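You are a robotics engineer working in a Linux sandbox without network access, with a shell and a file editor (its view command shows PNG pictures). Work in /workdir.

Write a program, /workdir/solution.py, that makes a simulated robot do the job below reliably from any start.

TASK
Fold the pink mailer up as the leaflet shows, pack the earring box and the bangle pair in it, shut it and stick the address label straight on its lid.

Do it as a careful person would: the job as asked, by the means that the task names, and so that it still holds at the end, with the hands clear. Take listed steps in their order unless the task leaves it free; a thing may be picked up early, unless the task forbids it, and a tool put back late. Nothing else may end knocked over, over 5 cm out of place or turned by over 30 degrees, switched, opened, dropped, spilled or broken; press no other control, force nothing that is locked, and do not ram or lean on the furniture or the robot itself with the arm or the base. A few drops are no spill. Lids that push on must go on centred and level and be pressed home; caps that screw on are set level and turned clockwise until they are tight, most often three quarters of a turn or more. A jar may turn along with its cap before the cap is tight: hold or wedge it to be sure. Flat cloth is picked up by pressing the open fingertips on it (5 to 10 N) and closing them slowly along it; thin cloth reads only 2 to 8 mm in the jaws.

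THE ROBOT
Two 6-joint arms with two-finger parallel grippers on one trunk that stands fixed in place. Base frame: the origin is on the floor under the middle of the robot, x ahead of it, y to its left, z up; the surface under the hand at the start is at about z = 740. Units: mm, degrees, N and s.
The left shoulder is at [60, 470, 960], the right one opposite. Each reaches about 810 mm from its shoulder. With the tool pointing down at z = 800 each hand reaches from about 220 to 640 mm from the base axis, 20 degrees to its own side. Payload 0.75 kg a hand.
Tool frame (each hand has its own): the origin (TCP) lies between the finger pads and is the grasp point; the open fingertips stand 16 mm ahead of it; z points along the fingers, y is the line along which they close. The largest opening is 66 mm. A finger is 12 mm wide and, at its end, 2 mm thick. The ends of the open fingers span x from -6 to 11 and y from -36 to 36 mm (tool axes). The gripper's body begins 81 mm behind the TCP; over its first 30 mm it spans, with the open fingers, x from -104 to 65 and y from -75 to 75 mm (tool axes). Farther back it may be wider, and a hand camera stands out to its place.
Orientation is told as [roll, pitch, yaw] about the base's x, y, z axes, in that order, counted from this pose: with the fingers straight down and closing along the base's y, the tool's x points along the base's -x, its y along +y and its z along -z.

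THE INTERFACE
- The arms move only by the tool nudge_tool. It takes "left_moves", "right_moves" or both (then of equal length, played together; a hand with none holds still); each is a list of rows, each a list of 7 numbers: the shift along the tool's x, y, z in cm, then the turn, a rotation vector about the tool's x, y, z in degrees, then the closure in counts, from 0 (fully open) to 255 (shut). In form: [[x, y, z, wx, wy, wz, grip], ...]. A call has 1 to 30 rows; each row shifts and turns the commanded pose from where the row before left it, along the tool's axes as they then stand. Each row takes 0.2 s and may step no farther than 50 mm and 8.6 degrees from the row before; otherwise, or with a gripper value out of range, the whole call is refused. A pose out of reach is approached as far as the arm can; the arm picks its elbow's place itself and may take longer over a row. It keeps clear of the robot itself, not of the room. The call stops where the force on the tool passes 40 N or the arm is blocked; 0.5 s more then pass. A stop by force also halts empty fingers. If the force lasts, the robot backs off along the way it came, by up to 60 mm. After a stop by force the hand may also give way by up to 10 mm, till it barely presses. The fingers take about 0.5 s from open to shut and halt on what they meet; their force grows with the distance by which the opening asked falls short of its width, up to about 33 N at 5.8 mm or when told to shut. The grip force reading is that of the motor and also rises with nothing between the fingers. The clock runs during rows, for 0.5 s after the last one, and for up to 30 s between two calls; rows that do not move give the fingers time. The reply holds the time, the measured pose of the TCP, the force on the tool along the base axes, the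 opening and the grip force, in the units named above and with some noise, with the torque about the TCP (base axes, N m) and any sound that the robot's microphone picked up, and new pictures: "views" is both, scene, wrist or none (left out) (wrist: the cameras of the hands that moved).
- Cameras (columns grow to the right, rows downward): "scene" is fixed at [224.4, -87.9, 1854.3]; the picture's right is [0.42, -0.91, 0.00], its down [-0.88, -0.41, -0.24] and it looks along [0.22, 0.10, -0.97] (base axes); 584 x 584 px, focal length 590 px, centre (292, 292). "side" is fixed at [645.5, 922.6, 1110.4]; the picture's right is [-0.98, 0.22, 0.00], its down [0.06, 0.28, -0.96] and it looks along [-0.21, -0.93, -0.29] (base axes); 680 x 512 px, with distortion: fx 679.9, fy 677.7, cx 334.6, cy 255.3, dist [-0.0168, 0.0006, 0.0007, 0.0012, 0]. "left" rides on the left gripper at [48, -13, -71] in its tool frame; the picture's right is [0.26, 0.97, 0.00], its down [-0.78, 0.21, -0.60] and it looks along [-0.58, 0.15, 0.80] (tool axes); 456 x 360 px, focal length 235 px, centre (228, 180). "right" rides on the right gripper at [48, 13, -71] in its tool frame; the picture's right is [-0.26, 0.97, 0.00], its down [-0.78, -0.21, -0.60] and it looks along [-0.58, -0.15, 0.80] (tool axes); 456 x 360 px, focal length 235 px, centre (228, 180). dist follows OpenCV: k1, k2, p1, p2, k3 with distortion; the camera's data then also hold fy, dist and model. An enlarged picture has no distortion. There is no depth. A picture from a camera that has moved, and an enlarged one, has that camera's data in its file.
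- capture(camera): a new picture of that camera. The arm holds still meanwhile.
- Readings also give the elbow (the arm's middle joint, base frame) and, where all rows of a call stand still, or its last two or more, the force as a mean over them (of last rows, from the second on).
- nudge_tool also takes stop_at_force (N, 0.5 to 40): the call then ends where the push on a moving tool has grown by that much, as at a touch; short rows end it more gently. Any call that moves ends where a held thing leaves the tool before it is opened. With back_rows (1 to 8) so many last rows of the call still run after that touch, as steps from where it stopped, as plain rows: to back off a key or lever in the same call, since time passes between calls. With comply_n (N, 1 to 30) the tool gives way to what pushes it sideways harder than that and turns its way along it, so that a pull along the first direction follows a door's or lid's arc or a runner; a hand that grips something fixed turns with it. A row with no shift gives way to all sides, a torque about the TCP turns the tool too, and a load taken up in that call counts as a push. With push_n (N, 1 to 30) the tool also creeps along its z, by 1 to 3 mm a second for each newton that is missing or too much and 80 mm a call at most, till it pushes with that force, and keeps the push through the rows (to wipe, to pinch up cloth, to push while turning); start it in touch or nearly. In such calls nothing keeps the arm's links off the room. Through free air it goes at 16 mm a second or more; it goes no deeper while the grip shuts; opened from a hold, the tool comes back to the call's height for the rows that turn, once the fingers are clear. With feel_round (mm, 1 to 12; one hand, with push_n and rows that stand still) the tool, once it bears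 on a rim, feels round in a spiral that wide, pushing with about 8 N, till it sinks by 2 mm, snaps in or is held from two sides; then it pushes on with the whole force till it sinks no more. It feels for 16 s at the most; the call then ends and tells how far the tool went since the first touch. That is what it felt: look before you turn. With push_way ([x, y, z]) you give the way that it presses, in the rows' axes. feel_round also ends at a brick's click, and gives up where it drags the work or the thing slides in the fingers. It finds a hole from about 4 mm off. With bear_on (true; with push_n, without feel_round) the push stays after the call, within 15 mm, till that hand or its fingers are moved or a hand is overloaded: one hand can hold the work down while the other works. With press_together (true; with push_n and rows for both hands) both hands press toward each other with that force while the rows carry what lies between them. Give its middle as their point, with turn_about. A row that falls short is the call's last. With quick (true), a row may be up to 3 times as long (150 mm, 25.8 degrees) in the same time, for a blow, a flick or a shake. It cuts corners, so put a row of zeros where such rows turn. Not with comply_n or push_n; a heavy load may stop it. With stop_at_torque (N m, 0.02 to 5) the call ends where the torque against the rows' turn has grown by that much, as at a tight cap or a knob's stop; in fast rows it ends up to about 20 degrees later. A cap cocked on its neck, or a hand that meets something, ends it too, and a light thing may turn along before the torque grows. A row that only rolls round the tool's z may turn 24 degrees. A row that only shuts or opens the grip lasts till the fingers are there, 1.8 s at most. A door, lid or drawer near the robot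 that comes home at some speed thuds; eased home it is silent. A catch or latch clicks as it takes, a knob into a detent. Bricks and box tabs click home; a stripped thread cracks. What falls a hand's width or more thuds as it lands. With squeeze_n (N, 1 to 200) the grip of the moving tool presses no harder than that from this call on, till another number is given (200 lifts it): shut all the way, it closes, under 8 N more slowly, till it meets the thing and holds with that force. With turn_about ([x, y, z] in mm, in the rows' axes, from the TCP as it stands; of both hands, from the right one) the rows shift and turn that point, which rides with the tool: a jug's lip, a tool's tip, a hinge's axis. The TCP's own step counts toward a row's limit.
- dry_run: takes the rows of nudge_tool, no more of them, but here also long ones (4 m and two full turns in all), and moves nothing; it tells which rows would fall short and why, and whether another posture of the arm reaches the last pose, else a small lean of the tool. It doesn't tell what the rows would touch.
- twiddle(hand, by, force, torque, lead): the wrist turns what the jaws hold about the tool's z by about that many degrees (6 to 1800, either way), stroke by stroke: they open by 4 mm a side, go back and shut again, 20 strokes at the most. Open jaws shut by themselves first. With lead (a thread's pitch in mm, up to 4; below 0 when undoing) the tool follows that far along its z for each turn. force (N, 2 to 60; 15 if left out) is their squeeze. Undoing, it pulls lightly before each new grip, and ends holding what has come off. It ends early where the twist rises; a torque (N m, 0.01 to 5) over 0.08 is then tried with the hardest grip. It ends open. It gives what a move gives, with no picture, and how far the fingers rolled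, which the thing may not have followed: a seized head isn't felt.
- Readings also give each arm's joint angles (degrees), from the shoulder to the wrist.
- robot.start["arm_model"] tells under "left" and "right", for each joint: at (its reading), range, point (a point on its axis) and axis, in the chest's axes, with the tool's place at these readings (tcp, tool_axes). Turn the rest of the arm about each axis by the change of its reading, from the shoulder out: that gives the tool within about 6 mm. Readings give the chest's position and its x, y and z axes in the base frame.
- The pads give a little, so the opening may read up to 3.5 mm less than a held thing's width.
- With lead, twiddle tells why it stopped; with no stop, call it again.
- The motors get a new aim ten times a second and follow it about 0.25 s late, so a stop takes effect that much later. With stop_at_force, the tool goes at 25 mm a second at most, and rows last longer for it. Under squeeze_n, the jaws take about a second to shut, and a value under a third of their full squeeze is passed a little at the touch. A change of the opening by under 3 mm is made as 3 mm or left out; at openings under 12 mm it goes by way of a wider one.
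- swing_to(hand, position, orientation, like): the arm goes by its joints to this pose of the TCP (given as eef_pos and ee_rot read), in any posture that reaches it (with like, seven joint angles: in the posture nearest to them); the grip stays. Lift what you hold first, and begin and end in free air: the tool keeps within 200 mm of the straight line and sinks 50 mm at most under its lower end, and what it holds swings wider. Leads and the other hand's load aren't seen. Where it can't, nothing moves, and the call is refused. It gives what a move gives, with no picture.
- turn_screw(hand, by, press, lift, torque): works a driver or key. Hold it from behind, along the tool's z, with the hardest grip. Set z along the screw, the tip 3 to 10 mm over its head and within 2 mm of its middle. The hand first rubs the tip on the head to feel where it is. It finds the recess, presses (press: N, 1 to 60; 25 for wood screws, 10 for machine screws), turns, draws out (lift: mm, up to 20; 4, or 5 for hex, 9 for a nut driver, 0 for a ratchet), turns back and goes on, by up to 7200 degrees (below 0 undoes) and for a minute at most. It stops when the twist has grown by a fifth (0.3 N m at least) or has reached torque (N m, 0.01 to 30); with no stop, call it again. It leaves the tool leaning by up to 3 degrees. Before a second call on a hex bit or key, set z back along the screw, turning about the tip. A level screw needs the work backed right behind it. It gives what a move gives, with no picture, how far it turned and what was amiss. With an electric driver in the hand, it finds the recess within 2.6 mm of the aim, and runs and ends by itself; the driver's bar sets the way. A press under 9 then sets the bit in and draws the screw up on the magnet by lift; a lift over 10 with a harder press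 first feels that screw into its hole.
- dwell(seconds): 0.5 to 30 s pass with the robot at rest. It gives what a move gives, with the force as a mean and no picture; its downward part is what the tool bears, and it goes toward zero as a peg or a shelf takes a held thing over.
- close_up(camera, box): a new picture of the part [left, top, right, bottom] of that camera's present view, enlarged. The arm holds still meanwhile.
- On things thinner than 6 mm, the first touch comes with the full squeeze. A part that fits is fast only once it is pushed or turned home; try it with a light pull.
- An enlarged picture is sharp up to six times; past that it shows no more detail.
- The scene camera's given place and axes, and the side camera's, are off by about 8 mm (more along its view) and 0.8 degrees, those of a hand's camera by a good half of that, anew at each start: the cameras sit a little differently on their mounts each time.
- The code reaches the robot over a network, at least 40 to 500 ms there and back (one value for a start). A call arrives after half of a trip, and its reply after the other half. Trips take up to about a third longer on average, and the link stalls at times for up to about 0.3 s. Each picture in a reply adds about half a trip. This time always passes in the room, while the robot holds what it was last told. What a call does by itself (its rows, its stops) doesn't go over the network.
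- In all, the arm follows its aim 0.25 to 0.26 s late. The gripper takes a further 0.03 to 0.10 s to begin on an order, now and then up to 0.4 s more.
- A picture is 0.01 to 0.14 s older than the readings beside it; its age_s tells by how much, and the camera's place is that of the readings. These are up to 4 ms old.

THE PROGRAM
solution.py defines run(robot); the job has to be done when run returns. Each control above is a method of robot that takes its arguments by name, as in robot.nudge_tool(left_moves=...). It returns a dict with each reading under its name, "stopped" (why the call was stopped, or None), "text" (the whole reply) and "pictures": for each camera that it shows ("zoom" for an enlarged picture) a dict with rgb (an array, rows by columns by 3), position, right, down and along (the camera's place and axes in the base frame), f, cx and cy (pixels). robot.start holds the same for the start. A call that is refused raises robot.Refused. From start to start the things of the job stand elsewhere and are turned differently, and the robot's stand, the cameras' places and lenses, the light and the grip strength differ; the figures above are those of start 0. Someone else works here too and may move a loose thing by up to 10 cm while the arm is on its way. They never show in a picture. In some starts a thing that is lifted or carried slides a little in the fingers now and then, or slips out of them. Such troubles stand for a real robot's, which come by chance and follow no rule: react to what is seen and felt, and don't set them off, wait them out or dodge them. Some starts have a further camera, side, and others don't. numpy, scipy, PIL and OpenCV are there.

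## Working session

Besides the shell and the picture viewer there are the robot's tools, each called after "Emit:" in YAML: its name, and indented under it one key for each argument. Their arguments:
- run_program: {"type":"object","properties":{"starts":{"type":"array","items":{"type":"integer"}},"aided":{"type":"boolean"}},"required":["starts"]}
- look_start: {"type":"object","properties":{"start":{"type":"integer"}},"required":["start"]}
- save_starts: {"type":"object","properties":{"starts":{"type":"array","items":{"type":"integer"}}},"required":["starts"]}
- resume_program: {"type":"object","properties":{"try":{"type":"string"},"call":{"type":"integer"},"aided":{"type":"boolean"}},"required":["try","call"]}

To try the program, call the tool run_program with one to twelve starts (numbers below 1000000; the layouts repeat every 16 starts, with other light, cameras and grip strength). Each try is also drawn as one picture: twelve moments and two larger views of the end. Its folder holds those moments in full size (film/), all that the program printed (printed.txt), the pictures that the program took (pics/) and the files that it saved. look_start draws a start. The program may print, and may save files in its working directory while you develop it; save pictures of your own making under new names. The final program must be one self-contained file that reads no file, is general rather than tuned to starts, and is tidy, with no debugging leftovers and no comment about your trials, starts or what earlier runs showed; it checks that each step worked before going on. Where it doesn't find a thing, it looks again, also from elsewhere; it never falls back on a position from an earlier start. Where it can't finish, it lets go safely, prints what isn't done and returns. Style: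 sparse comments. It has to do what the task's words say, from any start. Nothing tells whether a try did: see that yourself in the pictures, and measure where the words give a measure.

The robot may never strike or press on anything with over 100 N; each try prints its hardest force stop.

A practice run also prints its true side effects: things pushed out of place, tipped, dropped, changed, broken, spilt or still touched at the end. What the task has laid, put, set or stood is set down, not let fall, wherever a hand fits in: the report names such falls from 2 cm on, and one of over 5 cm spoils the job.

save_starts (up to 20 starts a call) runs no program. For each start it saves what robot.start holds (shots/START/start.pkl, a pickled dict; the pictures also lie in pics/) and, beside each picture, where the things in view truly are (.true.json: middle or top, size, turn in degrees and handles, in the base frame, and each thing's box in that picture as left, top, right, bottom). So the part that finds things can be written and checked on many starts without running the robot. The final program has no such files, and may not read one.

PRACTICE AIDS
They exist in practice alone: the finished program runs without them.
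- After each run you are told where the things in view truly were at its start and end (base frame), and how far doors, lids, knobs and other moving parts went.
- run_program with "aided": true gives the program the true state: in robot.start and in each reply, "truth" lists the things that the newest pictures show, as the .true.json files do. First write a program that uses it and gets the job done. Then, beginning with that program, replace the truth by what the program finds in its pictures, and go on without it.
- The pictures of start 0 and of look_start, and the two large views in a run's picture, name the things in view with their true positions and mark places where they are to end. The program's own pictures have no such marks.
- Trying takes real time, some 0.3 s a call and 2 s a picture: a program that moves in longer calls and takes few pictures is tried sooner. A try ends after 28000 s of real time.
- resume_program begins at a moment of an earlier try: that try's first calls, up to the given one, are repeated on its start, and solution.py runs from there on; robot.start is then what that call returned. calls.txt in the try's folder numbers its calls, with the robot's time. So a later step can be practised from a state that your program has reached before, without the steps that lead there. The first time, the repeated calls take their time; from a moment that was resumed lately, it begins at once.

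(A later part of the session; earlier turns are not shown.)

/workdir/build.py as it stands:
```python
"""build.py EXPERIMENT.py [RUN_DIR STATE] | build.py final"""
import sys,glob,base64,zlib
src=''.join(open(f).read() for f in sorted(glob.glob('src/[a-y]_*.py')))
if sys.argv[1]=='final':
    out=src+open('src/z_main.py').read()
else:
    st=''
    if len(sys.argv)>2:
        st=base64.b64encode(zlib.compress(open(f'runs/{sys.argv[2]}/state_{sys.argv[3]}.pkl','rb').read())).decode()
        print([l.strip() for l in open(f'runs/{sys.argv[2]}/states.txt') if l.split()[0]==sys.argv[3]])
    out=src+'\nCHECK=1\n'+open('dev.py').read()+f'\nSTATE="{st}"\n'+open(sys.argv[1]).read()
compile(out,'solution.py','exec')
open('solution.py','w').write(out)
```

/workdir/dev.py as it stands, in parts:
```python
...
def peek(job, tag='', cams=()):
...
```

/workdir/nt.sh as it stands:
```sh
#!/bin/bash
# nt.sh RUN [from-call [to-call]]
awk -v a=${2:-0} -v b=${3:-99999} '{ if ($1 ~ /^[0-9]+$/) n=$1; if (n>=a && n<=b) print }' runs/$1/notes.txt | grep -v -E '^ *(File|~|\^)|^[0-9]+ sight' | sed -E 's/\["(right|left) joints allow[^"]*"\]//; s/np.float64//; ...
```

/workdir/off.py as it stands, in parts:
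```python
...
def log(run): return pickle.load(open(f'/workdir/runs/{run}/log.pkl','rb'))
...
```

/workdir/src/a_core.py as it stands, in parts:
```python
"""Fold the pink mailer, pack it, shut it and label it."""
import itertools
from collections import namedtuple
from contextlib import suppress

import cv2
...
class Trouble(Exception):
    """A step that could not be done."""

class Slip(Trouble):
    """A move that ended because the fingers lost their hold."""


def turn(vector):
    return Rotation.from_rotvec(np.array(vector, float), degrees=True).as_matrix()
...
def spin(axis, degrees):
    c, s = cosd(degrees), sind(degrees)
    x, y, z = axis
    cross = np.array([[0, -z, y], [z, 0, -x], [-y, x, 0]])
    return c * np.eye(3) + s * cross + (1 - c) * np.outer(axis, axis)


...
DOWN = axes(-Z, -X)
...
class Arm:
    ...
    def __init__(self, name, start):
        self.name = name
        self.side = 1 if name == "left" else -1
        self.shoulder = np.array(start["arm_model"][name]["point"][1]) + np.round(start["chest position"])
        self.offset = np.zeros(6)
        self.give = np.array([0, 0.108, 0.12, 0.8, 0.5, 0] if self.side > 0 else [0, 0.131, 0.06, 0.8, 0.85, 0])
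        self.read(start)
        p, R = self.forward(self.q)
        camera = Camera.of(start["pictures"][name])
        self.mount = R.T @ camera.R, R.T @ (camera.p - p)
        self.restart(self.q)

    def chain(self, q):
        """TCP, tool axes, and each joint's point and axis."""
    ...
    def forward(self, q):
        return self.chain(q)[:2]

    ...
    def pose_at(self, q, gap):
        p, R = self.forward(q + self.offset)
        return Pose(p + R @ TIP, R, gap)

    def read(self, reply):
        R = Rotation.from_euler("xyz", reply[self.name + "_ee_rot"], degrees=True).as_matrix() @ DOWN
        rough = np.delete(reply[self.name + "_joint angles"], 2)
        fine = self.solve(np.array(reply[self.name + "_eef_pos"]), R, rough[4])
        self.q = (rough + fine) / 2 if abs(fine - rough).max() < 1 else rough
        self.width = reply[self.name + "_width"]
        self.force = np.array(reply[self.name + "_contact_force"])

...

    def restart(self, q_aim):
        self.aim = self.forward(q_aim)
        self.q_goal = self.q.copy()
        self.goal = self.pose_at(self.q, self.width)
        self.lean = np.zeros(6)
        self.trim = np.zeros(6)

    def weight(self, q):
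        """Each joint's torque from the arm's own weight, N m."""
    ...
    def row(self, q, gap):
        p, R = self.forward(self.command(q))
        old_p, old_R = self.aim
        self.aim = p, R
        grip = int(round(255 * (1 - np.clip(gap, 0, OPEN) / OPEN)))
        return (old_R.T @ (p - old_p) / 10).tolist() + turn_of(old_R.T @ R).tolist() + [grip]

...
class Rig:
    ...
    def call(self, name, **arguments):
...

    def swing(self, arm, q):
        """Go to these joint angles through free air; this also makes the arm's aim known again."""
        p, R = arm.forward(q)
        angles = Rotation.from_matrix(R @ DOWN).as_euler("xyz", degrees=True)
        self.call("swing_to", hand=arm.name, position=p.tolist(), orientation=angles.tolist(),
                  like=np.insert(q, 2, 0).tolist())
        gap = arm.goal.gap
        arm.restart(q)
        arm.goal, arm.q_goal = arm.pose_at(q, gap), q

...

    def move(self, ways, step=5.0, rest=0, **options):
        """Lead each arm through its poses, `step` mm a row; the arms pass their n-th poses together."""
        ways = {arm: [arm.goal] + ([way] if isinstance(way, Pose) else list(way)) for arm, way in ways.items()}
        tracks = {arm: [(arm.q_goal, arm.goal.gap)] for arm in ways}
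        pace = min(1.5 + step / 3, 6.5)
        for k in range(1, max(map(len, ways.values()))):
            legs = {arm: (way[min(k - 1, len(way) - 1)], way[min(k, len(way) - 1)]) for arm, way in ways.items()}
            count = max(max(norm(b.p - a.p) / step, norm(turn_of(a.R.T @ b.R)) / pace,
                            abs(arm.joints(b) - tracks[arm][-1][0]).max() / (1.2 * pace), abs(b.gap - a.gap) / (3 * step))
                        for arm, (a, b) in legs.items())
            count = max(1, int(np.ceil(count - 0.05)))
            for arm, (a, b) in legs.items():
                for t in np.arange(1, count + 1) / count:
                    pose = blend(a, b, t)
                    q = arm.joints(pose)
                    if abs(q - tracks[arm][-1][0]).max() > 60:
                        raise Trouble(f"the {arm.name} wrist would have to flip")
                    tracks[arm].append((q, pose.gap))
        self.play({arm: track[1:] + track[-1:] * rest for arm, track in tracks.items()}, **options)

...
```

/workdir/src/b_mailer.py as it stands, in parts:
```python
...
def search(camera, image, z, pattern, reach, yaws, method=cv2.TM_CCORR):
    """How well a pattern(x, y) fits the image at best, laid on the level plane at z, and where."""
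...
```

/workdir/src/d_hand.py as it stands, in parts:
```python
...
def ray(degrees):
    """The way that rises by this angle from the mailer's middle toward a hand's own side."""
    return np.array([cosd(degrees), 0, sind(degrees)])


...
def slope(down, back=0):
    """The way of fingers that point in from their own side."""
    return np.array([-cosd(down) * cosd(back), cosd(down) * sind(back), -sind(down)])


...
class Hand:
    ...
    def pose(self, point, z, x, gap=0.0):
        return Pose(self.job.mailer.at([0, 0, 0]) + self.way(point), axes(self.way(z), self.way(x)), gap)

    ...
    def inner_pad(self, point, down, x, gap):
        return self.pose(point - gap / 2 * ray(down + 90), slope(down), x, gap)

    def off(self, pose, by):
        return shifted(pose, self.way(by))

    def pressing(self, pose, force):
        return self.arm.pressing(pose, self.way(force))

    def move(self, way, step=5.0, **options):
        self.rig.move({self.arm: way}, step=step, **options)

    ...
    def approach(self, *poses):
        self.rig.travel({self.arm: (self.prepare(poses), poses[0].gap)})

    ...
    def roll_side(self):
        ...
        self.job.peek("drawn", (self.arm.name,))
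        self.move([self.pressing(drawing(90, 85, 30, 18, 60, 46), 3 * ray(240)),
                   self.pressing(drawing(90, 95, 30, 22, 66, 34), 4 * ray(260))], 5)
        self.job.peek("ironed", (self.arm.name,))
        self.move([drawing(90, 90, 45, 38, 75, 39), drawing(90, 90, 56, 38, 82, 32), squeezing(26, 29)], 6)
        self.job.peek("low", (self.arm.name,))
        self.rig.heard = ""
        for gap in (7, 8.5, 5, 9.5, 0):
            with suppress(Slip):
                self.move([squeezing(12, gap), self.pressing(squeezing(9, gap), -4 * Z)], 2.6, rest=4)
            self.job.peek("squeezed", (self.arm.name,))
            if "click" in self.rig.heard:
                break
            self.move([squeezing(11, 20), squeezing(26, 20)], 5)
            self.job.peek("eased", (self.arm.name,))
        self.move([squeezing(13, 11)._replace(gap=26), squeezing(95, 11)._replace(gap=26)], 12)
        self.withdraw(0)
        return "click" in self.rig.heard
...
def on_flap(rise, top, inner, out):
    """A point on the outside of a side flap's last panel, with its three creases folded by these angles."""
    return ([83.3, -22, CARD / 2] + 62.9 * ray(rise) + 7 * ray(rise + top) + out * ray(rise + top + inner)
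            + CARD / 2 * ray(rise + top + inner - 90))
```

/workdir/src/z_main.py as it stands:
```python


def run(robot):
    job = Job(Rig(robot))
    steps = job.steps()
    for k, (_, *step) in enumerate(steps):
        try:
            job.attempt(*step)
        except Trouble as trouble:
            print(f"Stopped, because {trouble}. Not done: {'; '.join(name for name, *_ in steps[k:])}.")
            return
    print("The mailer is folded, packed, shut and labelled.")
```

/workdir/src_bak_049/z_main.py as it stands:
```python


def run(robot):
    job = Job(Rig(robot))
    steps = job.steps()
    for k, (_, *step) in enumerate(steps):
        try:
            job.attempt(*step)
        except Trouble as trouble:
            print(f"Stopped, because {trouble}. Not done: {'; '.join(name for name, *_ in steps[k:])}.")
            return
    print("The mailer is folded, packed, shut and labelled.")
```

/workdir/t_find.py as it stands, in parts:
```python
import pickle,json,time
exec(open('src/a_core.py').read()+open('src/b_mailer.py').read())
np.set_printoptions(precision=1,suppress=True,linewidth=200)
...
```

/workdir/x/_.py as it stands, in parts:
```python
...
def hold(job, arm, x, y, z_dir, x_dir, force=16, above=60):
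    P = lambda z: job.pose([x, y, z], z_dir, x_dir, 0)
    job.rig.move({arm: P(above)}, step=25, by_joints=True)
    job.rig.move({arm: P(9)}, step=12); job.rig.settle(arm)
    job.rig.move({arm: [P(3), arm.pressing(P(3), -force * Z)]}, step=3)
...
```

Emit:
resume_program:
  try: "050_start0"
  call: 216
  aided: true

```text
start 0: the program ran to its end; ended at 527 s after 21 calls; force stops 0; side effects: mailer front is still touched; picture: runs/051_start0/film.png
truly, at the start (base frame, mm): pink mailer middle [354.0, 76.0, 741.0], turned -108.0 degrees; earring box middle [540.0, 393.0, 760.0], turned 6.0 degrees; pink mailer inside top [357.0, 74.0, 743.0], turned -108.0 degrees; bangle pair middle [540.0, 288.0, 761.0], turned 0.0 degrees; address label middle [378.0, -346.0, 815.0], turned -68.0 degrees; pink mailer right wall top middle [307.0, -67.0, 741.0], turned to -0.0 degrees (shut 90.0, open 0.0); pink mailer right inner wall middle [296.0, -99.0, 741.0], turned to -0.0 degrees (shut 90.0, open 0.0); pink mailer right outer wall middle [318.0, -34.0, 741.0], turned to -0.0 degrees (shut 90.0, open 0.0); pink mailer right front ear middle [244.0, 4.0, 741.0], turned to -0.0 degrees (shut 90.0, open 0.0); pink mailer right back ear middle [399.0, -47.0, 741.0], turned to 0.0 degrees (shut 90.0, open 0.0); pink mailer front wall middle [275.0, 101.0, 741.0], turned to 0.0 degrees (shut 90.0, open 0.0); pink mailer back wall middle [433.0, 50.0, 741.0], turned to -0.0 degrees (shut 90.0, open 0.0); pink mailer right lid wing middle [480.0, -66.0, 741.0], turned to 0.0 degrees (shut 90.0, open 0.0); pink mailer lid middle [510.0, 24.0, 741.0], turned to -0.0 degrees (shut 90.0, open 0.0); pink mailer left inner wall middle [411.0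, 250.0, 741.0], turned to -0.0 degrees (shut 90.0, open 0.0); pink mailer left wall top middle [400.0, 218.0, 741.0], turned to -0.0 degrees (shut 90.0, open 0.0)
truly, at the end (base frame, mm): pink mailer middle [363.0, -23.0, 742.0], turned -91.0 degrees; earring box middle [540.0, 393.0, 760.0], turned 6.0 degrees; pink mailer inside top [367.0, -23.0, 743.0], turned -91.0 degrees; bangle pair middle [540.0, 288.0, 761.0], turned 0.0 degrees; address label middle [378.0, -346.0, 815.0], turned -68.0 degrees; pink mailer front wall middle [312.0, -22.0, 773.0], turned to 90.1 degrees (shut 90.0, open 0.0); pink mailer right front ear middle [303.0, -124.0, 772.0], turned to -18.4 degrees (shut 90.0, open 0.0); pink mailer right outer wall middle [361.0, -138.0, 742.0], turned to 0.7 degrees (shut 90.0, open 0.0); pink mailer back wall middle [415.0, -24.0, 773.0], turned to 88.5 degrees (shut 90.0, open 0.0); pink mailer right back ear middle [418.0, -126.0, 771.0], turned to -10.1 degrees (shut 90.0, open 0.0); pink mailer lid middle [417.0, -24.0, 854.0], turned to 0.9 degrees (shut 90.0, open 0.0); pink mailer right wall top middle [360.0, -173.0, 742.0], turned to -0.1 degrees (shut 90.0, open 0.0); pink mailer left front ear middle [336.0, 57.0, 772.0], turned to 89.8 degrees (shut 90.0, open 0.0); pink mailer right lid wing middle [415.0, -119.0, 854.0], turned to -0.8 degrees (shut 90.0, open 0.0); pink mailer left inner wall middle [364.0, 53.0, 775.0], turned to 97.0 degrees (shut 90.0, open 0.0); pink mailer left wall top middle [364.0, 57.0, 805.0], turned to 82.3 degrees (shut 90.0, open 0.0)
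truly, parts that move: pink mailer right wall top turns from 90 (shut) to 0 (open) degrees: -0 at the start, -0.1 to -0 on the way, -0.1 at the end; pink mailer right inner wall turns from 90 (shut) to 0 (open) degrees: -0 at the start, -0 to 0.2 on the way, 0.2 at the end; pink mailer right outer wall turns from 90 (shut) to 0 (open) degrees: -0 at the start, -0 to 3.9 on the way, 0.7 at the end; pink mailer right front ear turns from 90 (shut) to 0 (open) degrees: -0 at the start, -18.5 to -0 on the way, -18.4 at the end; pink mailer right back ear turns from 90 (shut) to 0 (open) degrees: 0 at the start, -10.2 to 0 on the way, -10.1 at the end; pink mailer front wall turns from 90 (shut) to 0 (open) degrees: 0 at the start, 0 to 91.2 on the way, 90.1 at the end; pink mailer back wall turns from 90 (shut) to 0 (open) degrees: -0 at the start, -0 to 88.5 on the way, 88.5 at the end; pink mailer right lid wing turns from 90 (shut) to 0 (open) degrees: 0 at the start, -0.9 to 0 on the way, -0.8 at the end
True
```

```bash
cd /workdir; ./nt.sh 051_start0 | sed 's/ Rbe=-10//; s/ Rfe=-18//'
```

```text
219 drawn L [-88.6 -20.8 56.8] miss [2.3 1.2 4.5] w 57.9 F [-2 -1 2] | R [33.6 -53.9 45.8] miss [-8.3 3.3 13.7] w 2.4 F [-2 0 14] 
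220  T: B=86 Lbe=96 Lfe=97 Li=17 Lw=1 Lo=86 Lt=69 | [-0.9 -2.1 1. ] 0 0
221 ironed L [-69.9 -19.7 49.1] miss [5. 5.5 9.2] w 34.5 F [-2 -1 5] 
222  T: B=86 Lbe=100 Lfe=97 Li=30 Lw=1 Lt=89 lid=1 | [-0.9 -2.1 1. ] 0 0
223 low L [-70.1 -17.9 31.7] miss [0.9 1.1 5.7] w 27.0 F [-6 -4 6] 
224  T: B=86 Lbe=94 Lfe=95 Li=50 Lw=1 Lt=98 lid=1 | [-0.9 -2.1 1. ] 0 0
225 squeezed L [-73. -16.6 30. ] miss [10. 4.6 26.6] w 18.3 F [-6 -5 30] | R [34. -53.3 45.7] miss [-7.9 3.9 13.5] w 2.4 F [-1 1 13] 
226  T: B=86 Lbe=92 Lfe=93 Li=79 Lw=1 Lt=85 | [-0.9 -1.1 1. ] 0 0
227 eased L [-73.8 -20.1 23.2] miss [1.7 -1.1 -2.8] w 20.7 F [2 2 -6] 
228  T: B=86 Li=81 Lw=1 Lt=85 | [-0.9 -2.1 3. ] 0 1
229  SOUND ['stopped in row 7 (left hand): the held thing left the tool; the commanded pose is now the measured one']
229 squeezed L [-77.8 -17.4 24.2] miss [0. 0. 0.] w 8.1 F [0 -2 3] | R [34.7 -53.2 45.8] miss [-7.2 4. 13.7] w 2.4 F [0 0 3] ['stopped in row 7 (left hand): the held thing left the tool; the commanded
230  T: B=86 Li=111 Lw=1 Lt=69 | [0.1 -0.1 1. ] -1 0
231 eased L [-74.2 -20.6 22.1] miss [1.3 -1.6 -3.9] w 19.8 F [1 1 -2] 
232  T: B=86 Li=92 Lw=1 Lt=76 | [-0.9 -1.1 2. ] 0 0
233  SOUND ['heard: click']
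233 squeezed L [-77.1 -18.9 19.9] miss [5.9 2.3 16.4] w 8.4 F [-5 -4 24] | R [35.5 -51.7 45.9] miss [-6.4 5.6 13.7] w 2.4 F [2 1 1] ['heard: click']
234  T: B=88 Lw=1 | [1.1 -0.1 1. ] 0 0
236 end L [-424.6 -67. 174. ] miss [0.4 0.5 -0. ] w 25.5 F [0 2 -1] | R [35.2 -52.3 45.9] miss [-6.7 4.9 13.8] w 2.4 F [0 0 0] 
237  T: B=88 | [0.1 -0.1 2. ] 0 0
```

```bash
cd /workdir && for r in 033_start4 034_start4 035_start4 036_start4 037_start4 038_start4 039_start4 047_start0 047_start3; do echo "== $r"; ./nt.sh $r | grep -A1 -E "^[0-9]+ +(low|squeez|eased|press|SOUND|closed|open|shut|down)" | grep -v '^--' | sed -E 's/\| R .*//; s/ (Rbe|Rfe|Lw|Rw|lid)=-?[0-9]+//g; s/\| \[.*//; s/truth/T/' | awk '{printf "%s%s", ($2=="T:"?" ":"\n"), $0}' | cut -c1-150 | head -22; echo; done
```

```text
== 033_start4

174 low L [-72.9 -16.1 17. ] miss [-2.4 2.9 4. ] w 29.1 F [-5 -3 4]  175  T: B=84 Li=132 Lt=23 
176 squeezed L [-82. -15. 16.] miss [-2. 4. 3.] w 8.6 F [1 2 0]  177  T: B=84 Li=123 Lt=56 
237 low L [-33.2 -51.8 43.3] miss [5.8 10.4 14.6] w 2.3 F [-2 -2 18]  238  T: Lbe=83 Lfe=85 Li=72 Lo=40 Lt=26 Ri=111 Rt=22 
239 squeezed R [65.9 -18.7 45. ] miss [-14.1 0.3 32. ] w 32.8 F [2 -3 22]  240  T: Lbe=83 Lfe=85 Li=72 Lo=40 Lt=26 Ri=113 Rt=22 
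241  SOUND ['stopped in row 8 (right hand): the held thing left the tool; the commanded pose is now the measured one']
241 Traceback (most recent call last):

== 034_start4

176 low L [-72.7 -17.4 22.2] miss [-2.2 1.6 2.2] w 29.4 F [-4 -3 4]  177  T: B=84 Li=128 Lt=25 
178 squeezed 10 L [-79.9 -18.9 21.7] miss [0.1 0.1 1.7] w 15.3 F [3 1 -2]  179  T: B=84 Li=127 Lt=43 
180 down 18 12 L [-83.5 -18.8 13.1] miss [5.8 6.9 14.6] w 8.8 F [2 1 12]  181  T: B=84 Li=119 Lt=60 
182 down 14 20 L [-83.7 -20. 3.1] miss [12.3 10.5 21.1] w 9.1 F [7 3 14]  183  T: B=84 Li=118 Lt=62 
184 down 10 27 L [-83.5 -20.6 1.3] miss [18.7 14.4 34.1] w 9.1 F [2 1 24]  185  T: B=84 Li=117 Lt=62 
188 open L [-74.6 -17.5 18.4] miss [-4.1 1.5 -1.6] w 30.2 F [-6 -3 0]  189  T: B=84 Li=108 Lt=49 
190 squeezed 18 L [-83.3 -15.9 18. ] miss [-3.3 3.1 -2. ] w 8.3 F [5 2 0]  191  T: B=84 Li=121 Lt=59 
192 down 18 12 R [32. -50.6 41.1] miss [-6.8 5. 10.9] w 1.8 F [0 1 13]  193  T: B=84 Li=119 Lt=60 
194 down 14 20 L [-83.2 -16.1 14.3] miss [12.8 14.5 32.4] w 8.6 F [2 1 23]  195  T: B=84 Li=118 Lt=62 
196 down 10 27 L [-83.7 -17.2 4.4] miss [18.5 17.9 37.2] w 8.6 F [4 3 24]  197  T: B=84 Li=114 Lt=66 
200 open L [-74.3 -17.9 17.8] miss [-3.8 1.1 -2.2] w 30.2 F [-5 -2 0]  201  T: B=84 Li=105 Lo=88 Lt=52 

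== 035_start4

183 low L [-72. -16.5 12.9] miss [-2.5 2.5 0.9] w 31.2 F [-5 -3 2]  184  T: B=87 Li=134 Lt=22 
185 squeezed L [-82.5 -16.3 12.1] miss [-2.5 2.7 0.1] w 8.3 F [5 3 -2]  186  T: B=87 Li=122 Lt=58 
187 down  188  T: B=87 Li=119 Lt=60 

== 036_start4

183  SOUND ['stopped in row 3 (left hand): the force on the tool passed its limit at 40 N (the readings are from after the stop); the commanded pose i
183 Traceback (most recent call last):

== 037_start4

185 low L [-71.1 -16.3 16.2] miss [-1.6 2.7 4.2] w 32.8 F [-4 -2 5]  186  T: B=84 Li=61 Lt=92 
187 squeezed L [-82.1 -14.9 16.5] miss [-2.1 4.1 4.5] w 8.6 F [2 2 2]  188  T: B=84 Li=110 Lt=70 
189  SOUND ['heard: click']
189 down L [-82.1 -14.6 15.6] miss [9.9 13. 29.7] w 8.3 F [-3 -2 25] ['heard: click'] 190  T: B=88 

== 038_start4

== 039_start4

278 low L [-33.4 -53.9 47. ] miss [7.6 5.5 14.3] w 2.6 F [1 0 15]  279  T: B=90 Ri=59 Rt=98 
280 squeezed R [79.3 -17.2 16.6] miss [-0.7 1.8 3.6] w 8.3 F [-5 2 0]  281  T: B=90 Ri=109 Rt=71 
283 eased R [79.5 -17.5 16.8] miss [1. 1.5 3.8] w 13.8 F [2 -1 1]  284  T: B=90 Ri=102 Rt=77 
285 squeezed R [79.5 -17.8 16.9] miss [-0.5 1.2 3.9] w 8.3 F [-3 1 -1]  286  T: B=90 Ri=102 Rt=78 
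288 eased R [79.2 -17.5 17.4] miss [0.7 1.5 4.4] w 13.8 F [2 -1 0]  289  T: B=90 
290  SOUND ['heard: click']
290 squeezed R [79.3 -17.5 17.5] miss [-0.7 1.5 4.5] w 8.3 F [-4 1 0] ['heard: click'] 291  T: B=90 
292 eased R [80.2 -18. 15.9] miss [1.7 1. 2.9] w 13.8 F [3 -2 0]  293  T: B=90 

== 047_start0

202 low L [-69.2 -18.3 11.5] miss [0.3 0.7 0.5] w 32.1 F [-1 -1 1] 
203 squeezed L [-80.2 -20.7 9.3] miss [-0.2 -1.7 -3.7] w 8.1 F [5 1 -1] 
205 eased L [-78.6 -19.8 11.4] miss [-0.1 -0.8 -1.6] w 13.8 F [0 -1 -2] 
206 squeezed L [-80.1 -19.4 11.1] miss [-0.1 -0.4 -1.9] w 8.1 F [4 2 1] 
208 eased L [-79. -18.2 13.2] miss [-0.5 0.8 0.2] w 14.4 F [-1 0 -1] 
209 squeezed L [-80. -17.8 13.2] miss [-0. 1.2 0.2] w 8.1 F [4 2 0] 
211 eased L [-78.9 -17.7 13.7] miss [-0.4 1.3 0.7] w 13.8 F [0 -2 -1] 
212 squeezed L [-80.1 -18.2 13.7] miss [-0.1 0.8 0.7] w 8.1 F [4 2 0] 
214 eased L [-77.6 -17.3 16.1] miss [0.9 1.7 3.1] w 13.8 F [-2 -1 -1] 
215 squeezed L [-79.8 -16.3 16.1] miss [0.2 2.7 3.1] w 8.1 F [3 2 0] 
217 eased L [-77.6 -16.7 17.2] miss [0.9 2.3 4.2] w 13.8 F [-2 -1 0] 
218 squeezed L [-79.4 -16.5 17.1] miss [0.6 2.5 4.1] w 8.1 F [2 1 1] 
220 eased L [-76.9 -17. 18.2] miss [1.6 2. 5.2] w 14.4 F [-3 -2 0] 
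222 TROUBLE Traceback (most recent call last):

== 047_start3

222 low L [-67.7 -18.9 12.4] miss [1.8 0.1 1.4] w 31.9 F [-2 -3 2] 
223 squeezed L [-78.3 -17.9 14.7] miss [1.7 1.1 1.7] w 8.2 F [6 2 -2] 
225 eased L [-78.1 -17.3 17.2] miss [0.4 1.7 4.2] w 13.7 F [-2 -2 -1] 
226 squeezed L [-78.7 -16.8 17. ] miss [1.3 2.2 4. ] w 8.8 F [4 2 1] 
228 eased L [-76.7 -15.9 19.9] miss [1.8 3.1 6.9] w 13.7 F [-3 -2 0] 
229 squeezed L [-78.1 -15.2 20. ] miss [1.9 3.8 7. ] w 8.4 F [3 2 4] 
230  SOUND ['heard: click']
231 eased L [-77.3 -15.1 20.4] miss [1.2 3.9 7.4] w 13.7 F [-2 -2 2] 
235 == 4 lock the right side wall 531.8
319 low L [-38.5 -48.1 45. ] miss [3.5 8.9 11.4] w 2.5 F [-4 -1 16] 
320 squeezed R [74.9 -16.2 18.5] miss [-5.1 2.8 5.5] w 8.4 F [-5 2 1] 
322 eased L [-37.7 -48.7 44.9] miss [4.3 8.3 11.3] w 2.5 F [-2 -1 14] 
323 squeezed R [75.5 -17. 19.6] miss [-4.5 2. 6.6] w 8.4 F [-3 0 1] 
325 eased R [75.3 -17.2 20.2] miss [-3.2 1.8 7.2] w 13.9 F [3 -1 0] 
326  SOUND ['heard: click']
326 squeezed R [76.3 -17. 20.2] miss [-3.7 2. 7.2] w 8.4 F [-4 1 1] ['heard: click']
327 eased L [-37.8 -49. 44.5] miss [4.3 8. 10.9] w 2.3 F [-1 1 16] 
331 == 5 pack the earring box 755.3
350 down L [22.9 8.9 23.9] miss [5.9 0.9 17.5] w 48.3 F [-11 -5 28] 
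350 TROUBLE Traceback (most recent call last):
```

```bash
cd /workdir && cat > x/e52.py <<'EOF'
def experiment(job):
    self=H=job.left
    def drawing(rise, top, inner, out, down, gap):
        return self.inner_pad(on_flap(rise, top, inner, out), down, spin(slope(down), (90 - down) / 2) @ Y, gap)
    def squeezing(z, gap):
        return self.pose([85.5 - max(gap, 11) / 2, -19, z], -Z, Y, gap)
    P=lambda t: job.peek(t,('left',))
    start = self.off(drawing(30, 50, 18, 20, 58, 40), [22, 0, 0])
    self.approach(self.off(start, [10, 0, 75]), start, squeezing(12, 0))
    self.move(start, 14)
    self.move([drawing(30, 50, 18, 20, 58, 40), drawing(50, 54, 22, 18, 58, 44), drawing(70, 60, 25, 16, 58, 52),
               drawing(85, 70, 28, 16, 58, 58)], 7)
    self.move([self.pressing(drawing(90, 85, 30, 18, 60, 46), 3 * ray(240)),
               self.pressing(drawing(90, 95, 30, 22, 66, 34), 4 * ray(260))], 5)
    self.move([drawing(90, 90, 45, 38, 75, 39), drawing(90, 90, 56, 38, 82, 32), squeezing(26, 29)], 6)
    P('low'); job.mark('low')
    for gap in (24,20,16,12.5,9.2):
        self.move(squeezing(26,gap),3,rest=3); P(f'gap {gap}')
    self.rig.call('dwell',seconds=2); P('dwelt')
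    for z in (22,18,14):
        self.move(squeezing(z,9.2),1.5,rest=2); P(f'z {z}')
    self.move(squeezing(14,0),1.5,rest=2); P('hard')
EOF
python3 build.py x/e52.py 050_start0 liftedl
```

```text
['liftedl 216']
```

Emit:
resume_program:
  try: "050_start0"
  call: 216
  aided: true

```text
start 0: the program ran to its end; ended at 504 s after 7 calls; force stops 0; side effects: mailer front is still touched; mailer left side is still touched; mailer left inner is still touched; picture: runs/052_start0/film.png
truly, at the start (base frame, mm): pink mailer middle [354.0, 76.0, 741.0], turned -108.0 degrees; earring box middle [540.0, 393.0, 760.0], turned 6.0 degrees; pink mailer inside top [357.0, 74.0, 743.0], turned -108.0 degrees; bangle pair middle [540.0, 288.0, 761.0], turned 0.0 degrees; address label middle [378.0, -346.0, 815.0], turned -68.0 degrees; pink mailer right wall top middle [307.0, -67.0, 741.0], turned to -0.0 degrees (shut 90.0, open 0.0); pink mailer right inner wall middle [296.0, -99.0, 741.0], turned to -0.0 degrees (shut 90.0, open 0.0); pink mailer right outer wall middle [318.0, -34.0, 741.0], turned to -0.0 degrees (shut 90.0, open 0.0); pink mailer right front ear middle [244.0, 4.0, 741.0], turned to -0.0 degrees (shut 90.0, open 0.0); pink mailer right back ear middle [399.0, -47.0, 741.0], turned to 0.0 degrees (shut 90.0, open 0.0); pink mailer front wall middle [275.0, 101.0, 741.0], turned to 0.0 degrees (shut 90.0, open 0.0); pink mailer back wall middle [433.0, 50.0, 741.0], turned to -0.0 degrees (shut 90.0, open 0.0); pink mailer right lid wing middle [480.0, -66.0, 741.0], turned to 0.0 degrees (shut 90.0, open 0.0); pink mailer lid middle [510.0, 24.0, 741.0], turned to -0.0 degrees (shut 90.0, open 0.0); pink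 mailer left inner wall middle [411.0, 250.0, 741.0], turned to -0.0 degrees (shut 90.0, open 0.0); pink mailer left wall top middle [400.0, 218.0, 741.0], turned to -0.0 degrees (shut 90.0, open 0.0)
truly, at the end (base frame, mm): pink mailer middle [362.0, -23.0, 741.0], turned -92.0 degrees; earring box middle [540.0, 393.0, 760.0], turned 6.0 degrees; pink mailer inside top [366.0, -23.0, 743.0], turned -92.0 degrees; bangle pair middle [540.0, 288.0, 761.0], turned 0.0 degrees; address label middle [378.0, -346.0, 815.0], turned -68.0 degrees; pink mailer left inner wall middle [364.0, 41.0, 775.0], turned to 57.8 degrees (shut 90.0, open 0.0); pink mailer left outer wall middle [365.0, 60.0, 773.0], turned to 90.1 degrees (shut 90.0, open 0.0); pink mailer left wall top middle [365.0, 57.0, 804.0], turned to 98.2 degrees (shut 90.0, open 0.0); pink mailer front wall middle [311.0, -21.0, 773.0], turned to 90.1 degrees (shut 90.0, open 0.0); pink mailer left back ear middle [396.0, 55.0, 773.0], turned to 92.1 degrees (shut 90.0, open 0.0); pink mailer right front ear middle [301.0, -122.0, 772.0], turned to -18.4 degrees (shut 90.0, open 0.0); pink mailer right outer wall middle [359.0, -138.0, 742.0], turned to 0.6 degrees (shut 90.0, open 0.0); pink mailer back wall middle [416.0, -24.0, 773.0], turned to 86.4 degrees (shut 90.0, open 0.0); pink mailer left lid wing middle [422.0, 70.0, 854.0], turned to 1.3 degrees (shut 90.0, open 0.0); pink mailer right back ear middle [417.0, -127.0, 771.0], turned to -10.1 degrees (shut 90.0, open 0.0); pink mailer lid middle [420.0, -25.0, 854.0], turned to 1.2 degrees (shut 90.0, open 0.0)
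truly, parts that move: pink mailer right wall top turns from 90 (shut) to 0 (open) degrees: -0 at the start, -0.1 to -0 on the way, -0.1 at the end; pink mailer right inner wall turns from 90 (shut) to 0 (open) degrees: -0 at the start, -0 to -0 on the way, -0 at the end; pink mailer right outer wall turns from 90 (shut) to 0 (open) degrees: -0 at the start, -0 to 0.7 on the way, 0.6 at the end; pink mailer right front ear turns from 90 (shut) to 0 (open) degrees: -0 at the start, -18.4 to -0 on the way, -18.4 at the end; pink mailer right back ear turns from 90 (shut) to 0 (open) degrees: 0 at the start, -10.2 to 0 on the way, -10.1 at the end; pink mailer front wall turns from 90 (shut) to 0 (open) degrees: 0 at the start, 0 to 90.1 on the way, 90.1 at the end; pink mailer back wall turns from 90 (shut) to 0 (open) degrees: -0 at the start, -0 to 86.4 on the way, 86.4 at the end; pink mailer right lid wing turns from 90 (shut) to 0 (open) degrees: 0 at the start, 0 to 0 on the way, 0 at the end
le "solution.py", line 336, in move
    self.play({arm: track[1:] + track[-1:] * rest for arm, track in tracks.items()}, **options)
    ~~~~~~~~~^^^^^^^^^^^^^^^^^^^^^^^^^^^^^^^^^^^^^^^^^^^^^^^^^^^^^^^^^^^^^^^^^^^^^^^^^^^^^^^^^^
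  File "solution.py", line 1863, in _checked
    return _play(self, tracks, **k)
  File "solution.py", line 316, in play
    raise (Slip if "left the tool" in reply["text"] else Trouble)(f"the arm was stopped: {reply['stopped']}")
<run_path>.Slip: the arm was stopped: stopped in row 3 (left hand): the held thing left the tool; the commanded pose is now the measured one
```

```bash
cd /workdir && cat > nn.sh <<'EOF'
#!/bin/bash
# compact notes: truth on the same line
W=400 ./nt.sh "$@" | sed -E 's/ \| R [^T]*$//; s/ (Lw|Rw|lid)=-?[12]\b//g; s/ (Rbe|Rfe)=-[0-9]+//g' | awk '{printf "%s%s", ($2=="T:"?" ":"\n"), $0}' | cut -c1-${WW:-190}; echo
EOF
chmod +x nn.sh; ./nn.sh 052_start0; cat runs/052_start0/states.txt
```

```text
221 low L [-68.8 -18.6 31.7] miss [2.2 0.4 5.7] w 29.4 F [-4 -3 4] 222  T: B=86 Lbe=93 Lfe=96 Li=51 Lt=98 | [-0.9 -2.1 1. ] 0 0
223  SOUND ['stopped in row 3 (left hand): the held thing left the tool; the commanded pose is now the measured one']
223 Traceback (most recent call last):
 experiment(job)
 self.move(squeezing(26,gap),3,rest=3); P(f'gap {gap}')
 self.rig.move({self.arm: way}, step=step, **options)
 self.play({arm: track[1:] + track[-1:] * rest for arm, track in tracks.items()}, **options)
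 return _play(self, tracks, **k)
 raise (Slip if "left the tool" in reply["text"] else Trouble)(f"the arm was stopped: {reply['stopped']}")
<run_path>.Slip: the arm was stopped: stopped in row 3 (left hand): the held thing left the tool; the commanded pose is now the measured one

low 222
end 223
```

```bash
cd /workdir && grep -l dry_run runs/*/calls.txt | head; python3 - <<'EOF'
from off import *
import glob
for f in sorted(glob.glob('runs/0[3-5]*/log.pkl')):
    run=f.split('/')[1]
    try: L=log(run)
    except Exception as ex: continue
    for i,e in enumerate(L):
        r=e.get('reply')
        if r and r.get('stopped'):
            p=next((x for x in L[i-1::-1] if 'reply' in x and 'left_eef_pos' in x['reply']),None) if i else None
            print(run,e['n'],[k for k in e['args'] if 'moves' in k],r['stopped'][:150])
            if p:
                for a in('left','right'): print('    ',a,p['reply'][a+'_contact_force'],r[a+'_contact_force'],np.array(r[a+'_eef_pos'])-p['reply'][a+'_eef_pos'])
EOF
cat > x/e53.py <<'EOF'
def experiment(job):
    r=job.rig.robot
    for a in job.rig.arms: print(a.name,a.aim[0],a.forward(a.q)[0])
    for rows in ([[0,0,0,0,0,0,100]],[[0,0,-5,0,0,0,100]],[[0,0,-300,0,0,0,100]]):
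        x=r.dry_run(left_moves=rows); print(x['text'], list(x))
EOF
python3 build.py x/e53.py 052_start0 low
```

```text
runs/003_start3/calls.txt
runs/004_start1/calls.txt
runs/004_start10/calls.txt
032_start3 135 ['left_moves'] stopped in row 12 (left hand): the force on the tool passed its limit at 43 N (the readings are from after the stop); the commanded pose is now the me
     left [-0.5, 19.5, 25.3] [1.3, -0.1, 2.4] [32.2 -4.5 -0.7]
     right [-2.9, -6.4, 19.9] [-2.1, -2.1, 5.2] [ 3.2 -2.7  0.2]
033_start4 241 ['right_moves'] stopped in row 8 (right hand): the held thing left the tool; the commanded pose is now the measured one
     left [0.2, 1.2, 16.7] [0.2, 0.7, 2.2] [-2.4 -1.9 -0.2]
     right [-3.2, -2.4, 22.0] [1.5, 1.8, 1.3] [  0.5 -14.   40.6]
036_start4 183 ['left_moves'] stopped in row 3 (left hand): the force on the tool passed its limit at 40 N (the readings are from after the stop); the commanded pose is now the mea
     left [-8.7, 16.1, 28.2] [2.7, -1.3, 3.6] [ 4.4 -3.3  0.2]
     right [-0.4, -3.3, 16.5] [-1.1, -1.8, 0.7] [ 0.7 -0.8  0.2]
049_start0 219 ['left_moves'] stopped in row 10 (left hand): the held thing left the tool; the commanded pose is now the measured one
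     left [0.4, -1.5, -2.8] [1.3, -1.7, 0.9] [ 1.7  4.2 -8.8]
     right [-0.1, -0.5, 14.4] [-0.9, -1.4, 0.4] [ 0.2 -0.2  0.1]
051_start0 229 ['left_moves'] stopped in row 7 (left hand): the held thing left the tool; the commanded pose is now the measured one
     left [2.0, -2.2, -5.8] [-1.6, 0.1, 2.6] [2.6 4.  1.1]
     right [-1.3, -0.5, 14.8] [-0.5, 0.0, 3.0] [ 0.6 -0.5 -0.1]
052_start0 223 ['left_moves'] stopped in row 3 (left hand): the held thing left the tool; the commanded pose is now the measured one
     left [-3.3, 4.5, 3.6] [0.1, -0.3, 0.2] [ 1.8  2.2 -0.3]
     right [-0.2, 0.8, 13.2] [-1.0, -0.3, 1.5] [ 0.3 -0.4 -0.1]
['low 222']
```

Emit:
resume_program:
  try: "052_start0"
  call: 222

```text
start 0: the program ran to its end; ended at 504 s after 3 calls; force stops 0; side effects: mailer front is still touched; mailer left side is still touched; mailer left inner is still touched; picture: runs/053_start0/film.png
truly, at the start (base frame, mm): pink mailer middle [354.0, 76.0, 741.0], turned -108.0 degrees; earring box middle [540.0, 393.0, 760.0], turned 6.0 degrees; pink mailer inside top [357.0, 74.0, 743.0], turned -108.0 degrees; bangle pair middle [540.0, 288.0, 761.0], turned 0.0 degrees; address label middle [378.0, -346.0, 815.0], turned -68.0 degrees; pink mailer right wall top middle [307.0, -67.0, 741.0], turned to -0.0 degrees (shut 90.0, open 0.0); pink mailer right inner wall middle [296.0, -99.0, 741.0], turned to -0.0 degrees (shut 90.0, open 0.0); pink mailer right outer wall middle [318.0, -34.0, 741.0], turned to -0.0 degrees (shut 90.0, open 0.0); pink mailer right front ear middle [244.0, 4.0, 741.0], turned to -0.0 degrees (shut 90.0, open 0.0); pink mailer right back ear middle [399.0, -47.0, 741.0], turned to 0.0 degrees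 (shut 90.0, open 0.0); pink mailer front wall middle [275.0, 101.0, 741.0], turned to 0.0 degrees (shut 90.0, open 0.0); pink mailer back wall middle [433.0, 50.0, 741.0], turned to -0.0 degrees (shut 90.0, open 0.0); pink mailer right lid wing middle [480.0, -66.0, 741.0], turned to 0.0 degrees (shut 90.0, open 0.0); pink mailer lid middle [510.0, 24.0, 741.0], turned to -0.0 degrees (shut 90.0, open 0.0); pink mailer left inner wall middle [411.0, 250.0, 741.0], turned to -0.0 degrees (shut 90.0, open 0.0); pink mailer left wall top middle [400.0, 218.0, 741.0], turned to -0.0 degrees (shut 90.0, open 0.0)
truly, at the end (base frame, mm): pink mailer middle [362.0, -22.0, 741.0], turned -91.0 degrees; earring box middle [540.0, 393.0, 760.0], turned 6.0 degrees; pink mailer inside top [366.0, -22.0, 743.0], turned -91.0 degrees; bangle pair middle [540.0, 288.0, 761.0], turned 0.0 degrees; address label middle [378.0, -346.0, 815.0], turned -68.0 degrees; pink mailer left inner wall middle [363.0, 39.0, 777.0], turned to 50.6 degrees (shut 90.0, open 0.0); pink mailer left outer wall middle [363.0, 61.0, 773.0], turned to 90.5 degrees (shut 90.0, open 0.0); pink mailer left wall top middle [363.0, 57.0, 804.0], turned to 98.3 degrees (shut 90.0, open 0.0); pink mailer front wall middle [310.0, -21.0, 773.0], turned to 90.0 degrees (shut 90.0, open 0.0); pink mailer left back ear middle [394.0, 56.0, 773.0], turned to 93.1 degrees (shut 90.0, open 0.0); pink mailer right front ear middle [301.0, -122.0, 772.0], turned to -18.4 degrees (shut 90.0, open 0.0); pink mailer back wall middle [415.0, -23.0, 773.0], turned to 86.4 degrees (shut 90.0, open 0.0); pink mailer right outer wall middle [359.0, -137.0, 742.0], turned to 0.7 degrees (shut 90.0, open 0.0); pink mailer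 left lid wing middle [420.0, 72.0, 854.0], turned to 1.3 degrees (shut 90.0, open 0.0); pink mailer lid middle [419.0, -23.0, 854.0], turned to 1.2 degrees (shut 90.0, open 0.0); pink mailer right back ear middle [417.0, -125.0, 771.0], turned to -10.2 degrees (shut 90.0, open 0.0)
truly, parts that move: pink mailer right wall top turns from 90 (shut) to 0 (open) degrees: -0 at the start, -0.1 to -0 on the way, -0.1 at the end; pink mailer right inner wall turns from 90 (shut) to 0 (open) degrees: -0 at the start, -0 to -0 on the way, -0 at the end; pink mailer right outer wall turns from 90 (shut) to 0 (open) degrees: -0 at the start, -0 to 0.7 on the way, 0.7 at the end; pink mailer right front ear turns from 90 (shut) to 0 (open) degrees: -0 at the start, -18.4 to -0 on the way, -18.4 at the end; pink mailer right back ear turns from 90 (shut) to 0 (open) degrees: 0 at the start, -10.2 to 0 on the way, -10.2 at the end; pink mailer front wall turns from 90 (shut) to 0 (open) degrees: 0 at the start, 0 to 90 on the way, 90 at the end; pink mailer back wall turns from 90 (shut) to 0 (open) degrees: -0 at the start, -0 to 86.4 on the way, 86.4 at the end; pink mailer right lid wing turns from 90 (shut) to 0 (open) degrees: 0 at the start, 0 to 0 on the way, 0 at the end
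left [346.   43.8 791.9] [344.5  49.9 786.5]
right [305.1 -71.  785.1] [309.4 -65.7 794.2]
every row is in reach ['stopped', 'text', 'every row is in reach', 'pictures']
every row is in reach ['stopped', 'text', 'every row is in reach', 'pictures']
Traceback (most recent call last):
  File "solution.py", line 1804, in run
    experiment(job)
    ~~~~~~~~~~^^^^^
  File "solution.py", line 1874, in experiment
    x=r.dry_run(left_moves=rows); print(x['text'], list(x))
Refused: -300 is not a number from -150 to 150
```

```bash
cd /workdir && python3 - <<'EOF'
p='src/a_core.py'; s=open(p).read()
s=s.replace("from contextlib import suppress\n","").replace("import itertools\n","import itertools\nimport re\n")
s=s.replace('''

class Slip(Trouble):
    """A move that ended because the fingers lost their hold."""
''','')
a=s.index('    def swing(self, arm, q):'); b=s.index('    def move(self, ways')
s=s[:a]+'''    def aim_at(self, arm, p, R, like):
        """Set the motors' aim outright; nudges only tell its changes, and a stop loses it."""
        angles = Rotation.from_matrix(R @ DOWN).as_euler("xyz", degrees=True)
        for _ in range(3):
            if not self.call("swing_to", hand=arm.name, position=p.tolist(), orientation=angles.tolist(),
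                             like=np.insert(like, 2, 0).tolist())["stopped"]:
                return
        raise Trouble(f"the {arm.name} arm is blocked")

    def swing(self, arm, q):
        """Go to these joint angles in one swing."""
        aim = np.clip(q - arm.give * arm.weight(q), arm.LOW + 0.5, arm.HIGH - 0.5)
        self.aim_at(arm, *arm.forward(aim), aim)
        arm.restart(q, aim, arm.goal.gap)

    def play(self, tracks, **options):
        """Run lists of (joints, gap), one entry for each row. A stop for a lost hold is left to the fingers' width to judge."""
        count, done = max(map(len, tracks.values())), 0
        rows, aims = {}, {arm: [arm.aim] * count for arm in self.arms}
        for arm, track in tracks.items():
            rows[arm], aims[arm] = zip(*((arm.row(*entry), arm.aim) for entry in track + track[-1:] * (count - len(track))))
            arm.goal = arm.pose_at(*track[-1])
        while done < count:
            moves = {arm.name + "_moves": list(rows[arm][done:done + 30]) for arm in tracks}
            reply = self.call("nudge_tool", views="none", **moves, **options)
            slipped = re.search(r"row (\\d+).*left the tool", reply["text"])
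            done += int(slipped[1]) if slipped else 30
            if slipped:
                for arm in self.arms:
                    self.aim_at(arm, *aims[arm][done - 1], arm.q)
            elif reply["stopped"] or "out of reach" in reply["text"]:
                raise Trouble(f"the arm was stopped: {reply['stopped']}")

'''+s[b:]
s=s.replace('''        self.restart(self.q)

    def chain''','''        self.restart(self.q, self.q, self.width)

    def chain''')
s=s.replace('''    def restart(self, q_aim):
        self.aim = self.forward(q_aim)
        self.q_goal = self.q.copy()
        self.goal = self.pose_at(self.q, self.width)
''','''    def restart(self, q_goal, q_aim, gap):
        self.aim = self.forward(q_aim)
        self.q_goal, self.goal = q_goal, self.pose_at(q_goal, gap)
''')
open(p,'w').write(s)
p='src/d_hand.py'; s=open(p).read()
s=s.replace('''            with suppress(Slip):
                self.move([squeezing(12''','''            self.move([squeezing(12''')
open(p,'w').write(s)
EOF
cat > x/e54.py <<'EOF'
def experiment(job):
    self=H=job.left
    def squeezing(z, gap):
        return self.pose([85.5 - max(gap, 11) / 2, -19, z], -Z, Y, gap)
    P=lambda t: job.peek(t,('left',))
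    for gap in (24,20,16,12.5,9.2):
        self.move(squeezing(26,gap),3,rest=3); P(f'gap {gap}')
    self.rig.call('dwell',seconds=2); P('dwelt')
    for z in (22,18,14):
        self.move(squeezing(z,9.2),1.5,rest=2); P(f'z {z}')
    self.move(squeezing(14,0),1.5,rest=2); P('hard')
EOF
python3 build.py x/e54.py 052_start0 low
```

```text
['low 222']
```

Emit:
resume_program:
  try: "052_start0"
  call: 222
  aided: true

```text
start 0: the program ran to its end; ended at 533 s after 25 calls; force stops 0; side effects: mailer front is still touched; mailer left side is still touched; mailer left inner is still touched; picture: runs/054_start0/film.png
truly, at the start (base frame, mm): pink mailer middle [354.0, 76.0, 741.0], turned -108.0 degrees; earring box middle [540.0, 393.0, 760.0], turned 6.0 degrees; pink mailer inside top [357.0, 74.0, 743.0], turned -108.0 degrees; bangle pair middle [540.0, 288.0, 761.0], turned 0.0 degrees; address label middle [378.0, -346.0, 815.0], turned -68.0 degrees; pink mailer right wall top middle [307.0, -67.0, 741.0], turned to -0.0 degrees (shut 90.0, open 0.0); pink mailer right inner wall middle [296.0, -99.0, 741.0], turned to -0.0 degrees (shut 90.0, open 0.0); pink mailer right outer wall middle [318.0, -34.0, 741.0], turned to -0.0 degrees (shut 90.0, open 0.0); pink mailer right front ear middle [244.0, 4.0, 741.0], turned to -0.0 degrees (shut 90.0, open 0.0); pink mailer right back ear middle [399.0, -47.0, 741.0], turned to 0.0 degrees (shut 90.0, open 0.0); pink mailer front wall middle [275.0, 101.0, 741.0], turned to 0.0 degrees (shut 90.0, open 0.0); pink mailer back wall middle [433.0, 50.0, 741.0], turned to -0.0 degrees (shut 90.0, open 0.0); pink mailer right lid wing middle [480.0, -66.0, 741.0],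 turned to 0.0 degrees (shut 90.0, open 0.0); pink mailer lid middle [510.0, 24.0, 741.0], turned to -0.0 degrees (shut 90.0, open 0.0); pink mailer left inner wall middle [411.0, 250.0, 741.0], turned to -0.0 degrees (shut 90.0, open 0.0); pink mailer left wall top middle [400.0, 218.0, 741.0], turned to -0.0 degrees (shut 90.0, open 0.0)
truly, at the end (base frame, mm): pink mailer middle [362.0, -22.0, 741.0], turned -91.0 degrees; earring box middle [540.0, 393.0, 760.0], turned 6.0 degrees; pink mailer inside top [366.0, -22.0, 743.0], turned -91.0 degrees; bangle pair middle [540.0, 288.0, 761.0], turned 0.0 degrees; address label middle [378.0, -346.0, 815.0], turned -68.0 degrees; pink mailer left inner wall middle [364.0, 48.0, 776.0], turned to 91.4 degrees (shut 90.0, open 0.0); pink mailer left outer wall middle [364.0, 61.0, 773.0], turned to 90.4 degrees (shut 90.0, open 0.0); pink mailer left wall top middle [364.0, 57.0, 805.0], turned to 77.1 degrees (shut 90.0, open 0.0); pink mailer front wall middle [311.0, -21.0, 773.0], turned to 89.5 degrees (shut 90.0, open 0.0); pink mailer left back ear middle [395.0, 57.0, 773.0], turned to 90.0 degrees (shut 90.0, open 0.0); pink mailer right front ear middle [301.0, -122.0, 771.0], turned to -18.3 degrees (shut 90.0, open 0.0); pink mailer right outer wall middle [360.0, -137.0, 742.0], turned to 0.7 degrees (shut 90.0, open 0.0); pink mailer left lid wing middle [422.0, 72.0, 854.0], turned to 1.3 degrees (shut 90.0, open 0.0); pink mailer back wall middle [416.0, -23.0, 773.0], turned to 86.4 degrees (shut 90.0, open 0.0); pink mailer right back ear middle [417.0, -126.0, 771.0], turned to -10.1 degrees (shut 90.0, open 0.0); pink mailer lid middle [420.0, -23.0, 854.0], turned to 1.1 degrees (shut 90.0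, open 0.0)
truly, parts that move: pink mailer right wall top turns from 90 (shut) to 0 (open) degrees: -0 at the start, -0 to -0 on the way, -0 at the end; pink mailer right inner wall turns from 90 (shut) to 0 (open) degrees: -0 at the start, -0 to -0 on the way, -0 at the end; pink mailer right outer wall turns from 90 (shut) to 0 (open) degrees: -0 at the start, -0 to 0.7 on the way, 0.7 at the end; pink mailer right front ear turns from 90 (shut) to 0 (open) degrees: -0 at the start, -18.4 to -0 on the way, -18.3 at the end; pink mailer right back ear turns from 90 (shut) to 0 (open) degrees: 0 at the start, -10.2 to 0 on the way, -10.1 at the end; pink mailer front wall turns from 90 (shut) to 0 (open) degrees: 0 at the start, 0 to 90.1 on the way, 89.5 at the end; pink mailer back wall turns from 90 (shut) to 0 (open) degrees: -0 at the start, -0 to 86.4 on the way, 86.4 at the end; pink mailer right lid wing turns from 90 (shut) to 0 (open) degrees: 0 at the start, 0 to 0 on the way, 0 at the end
```

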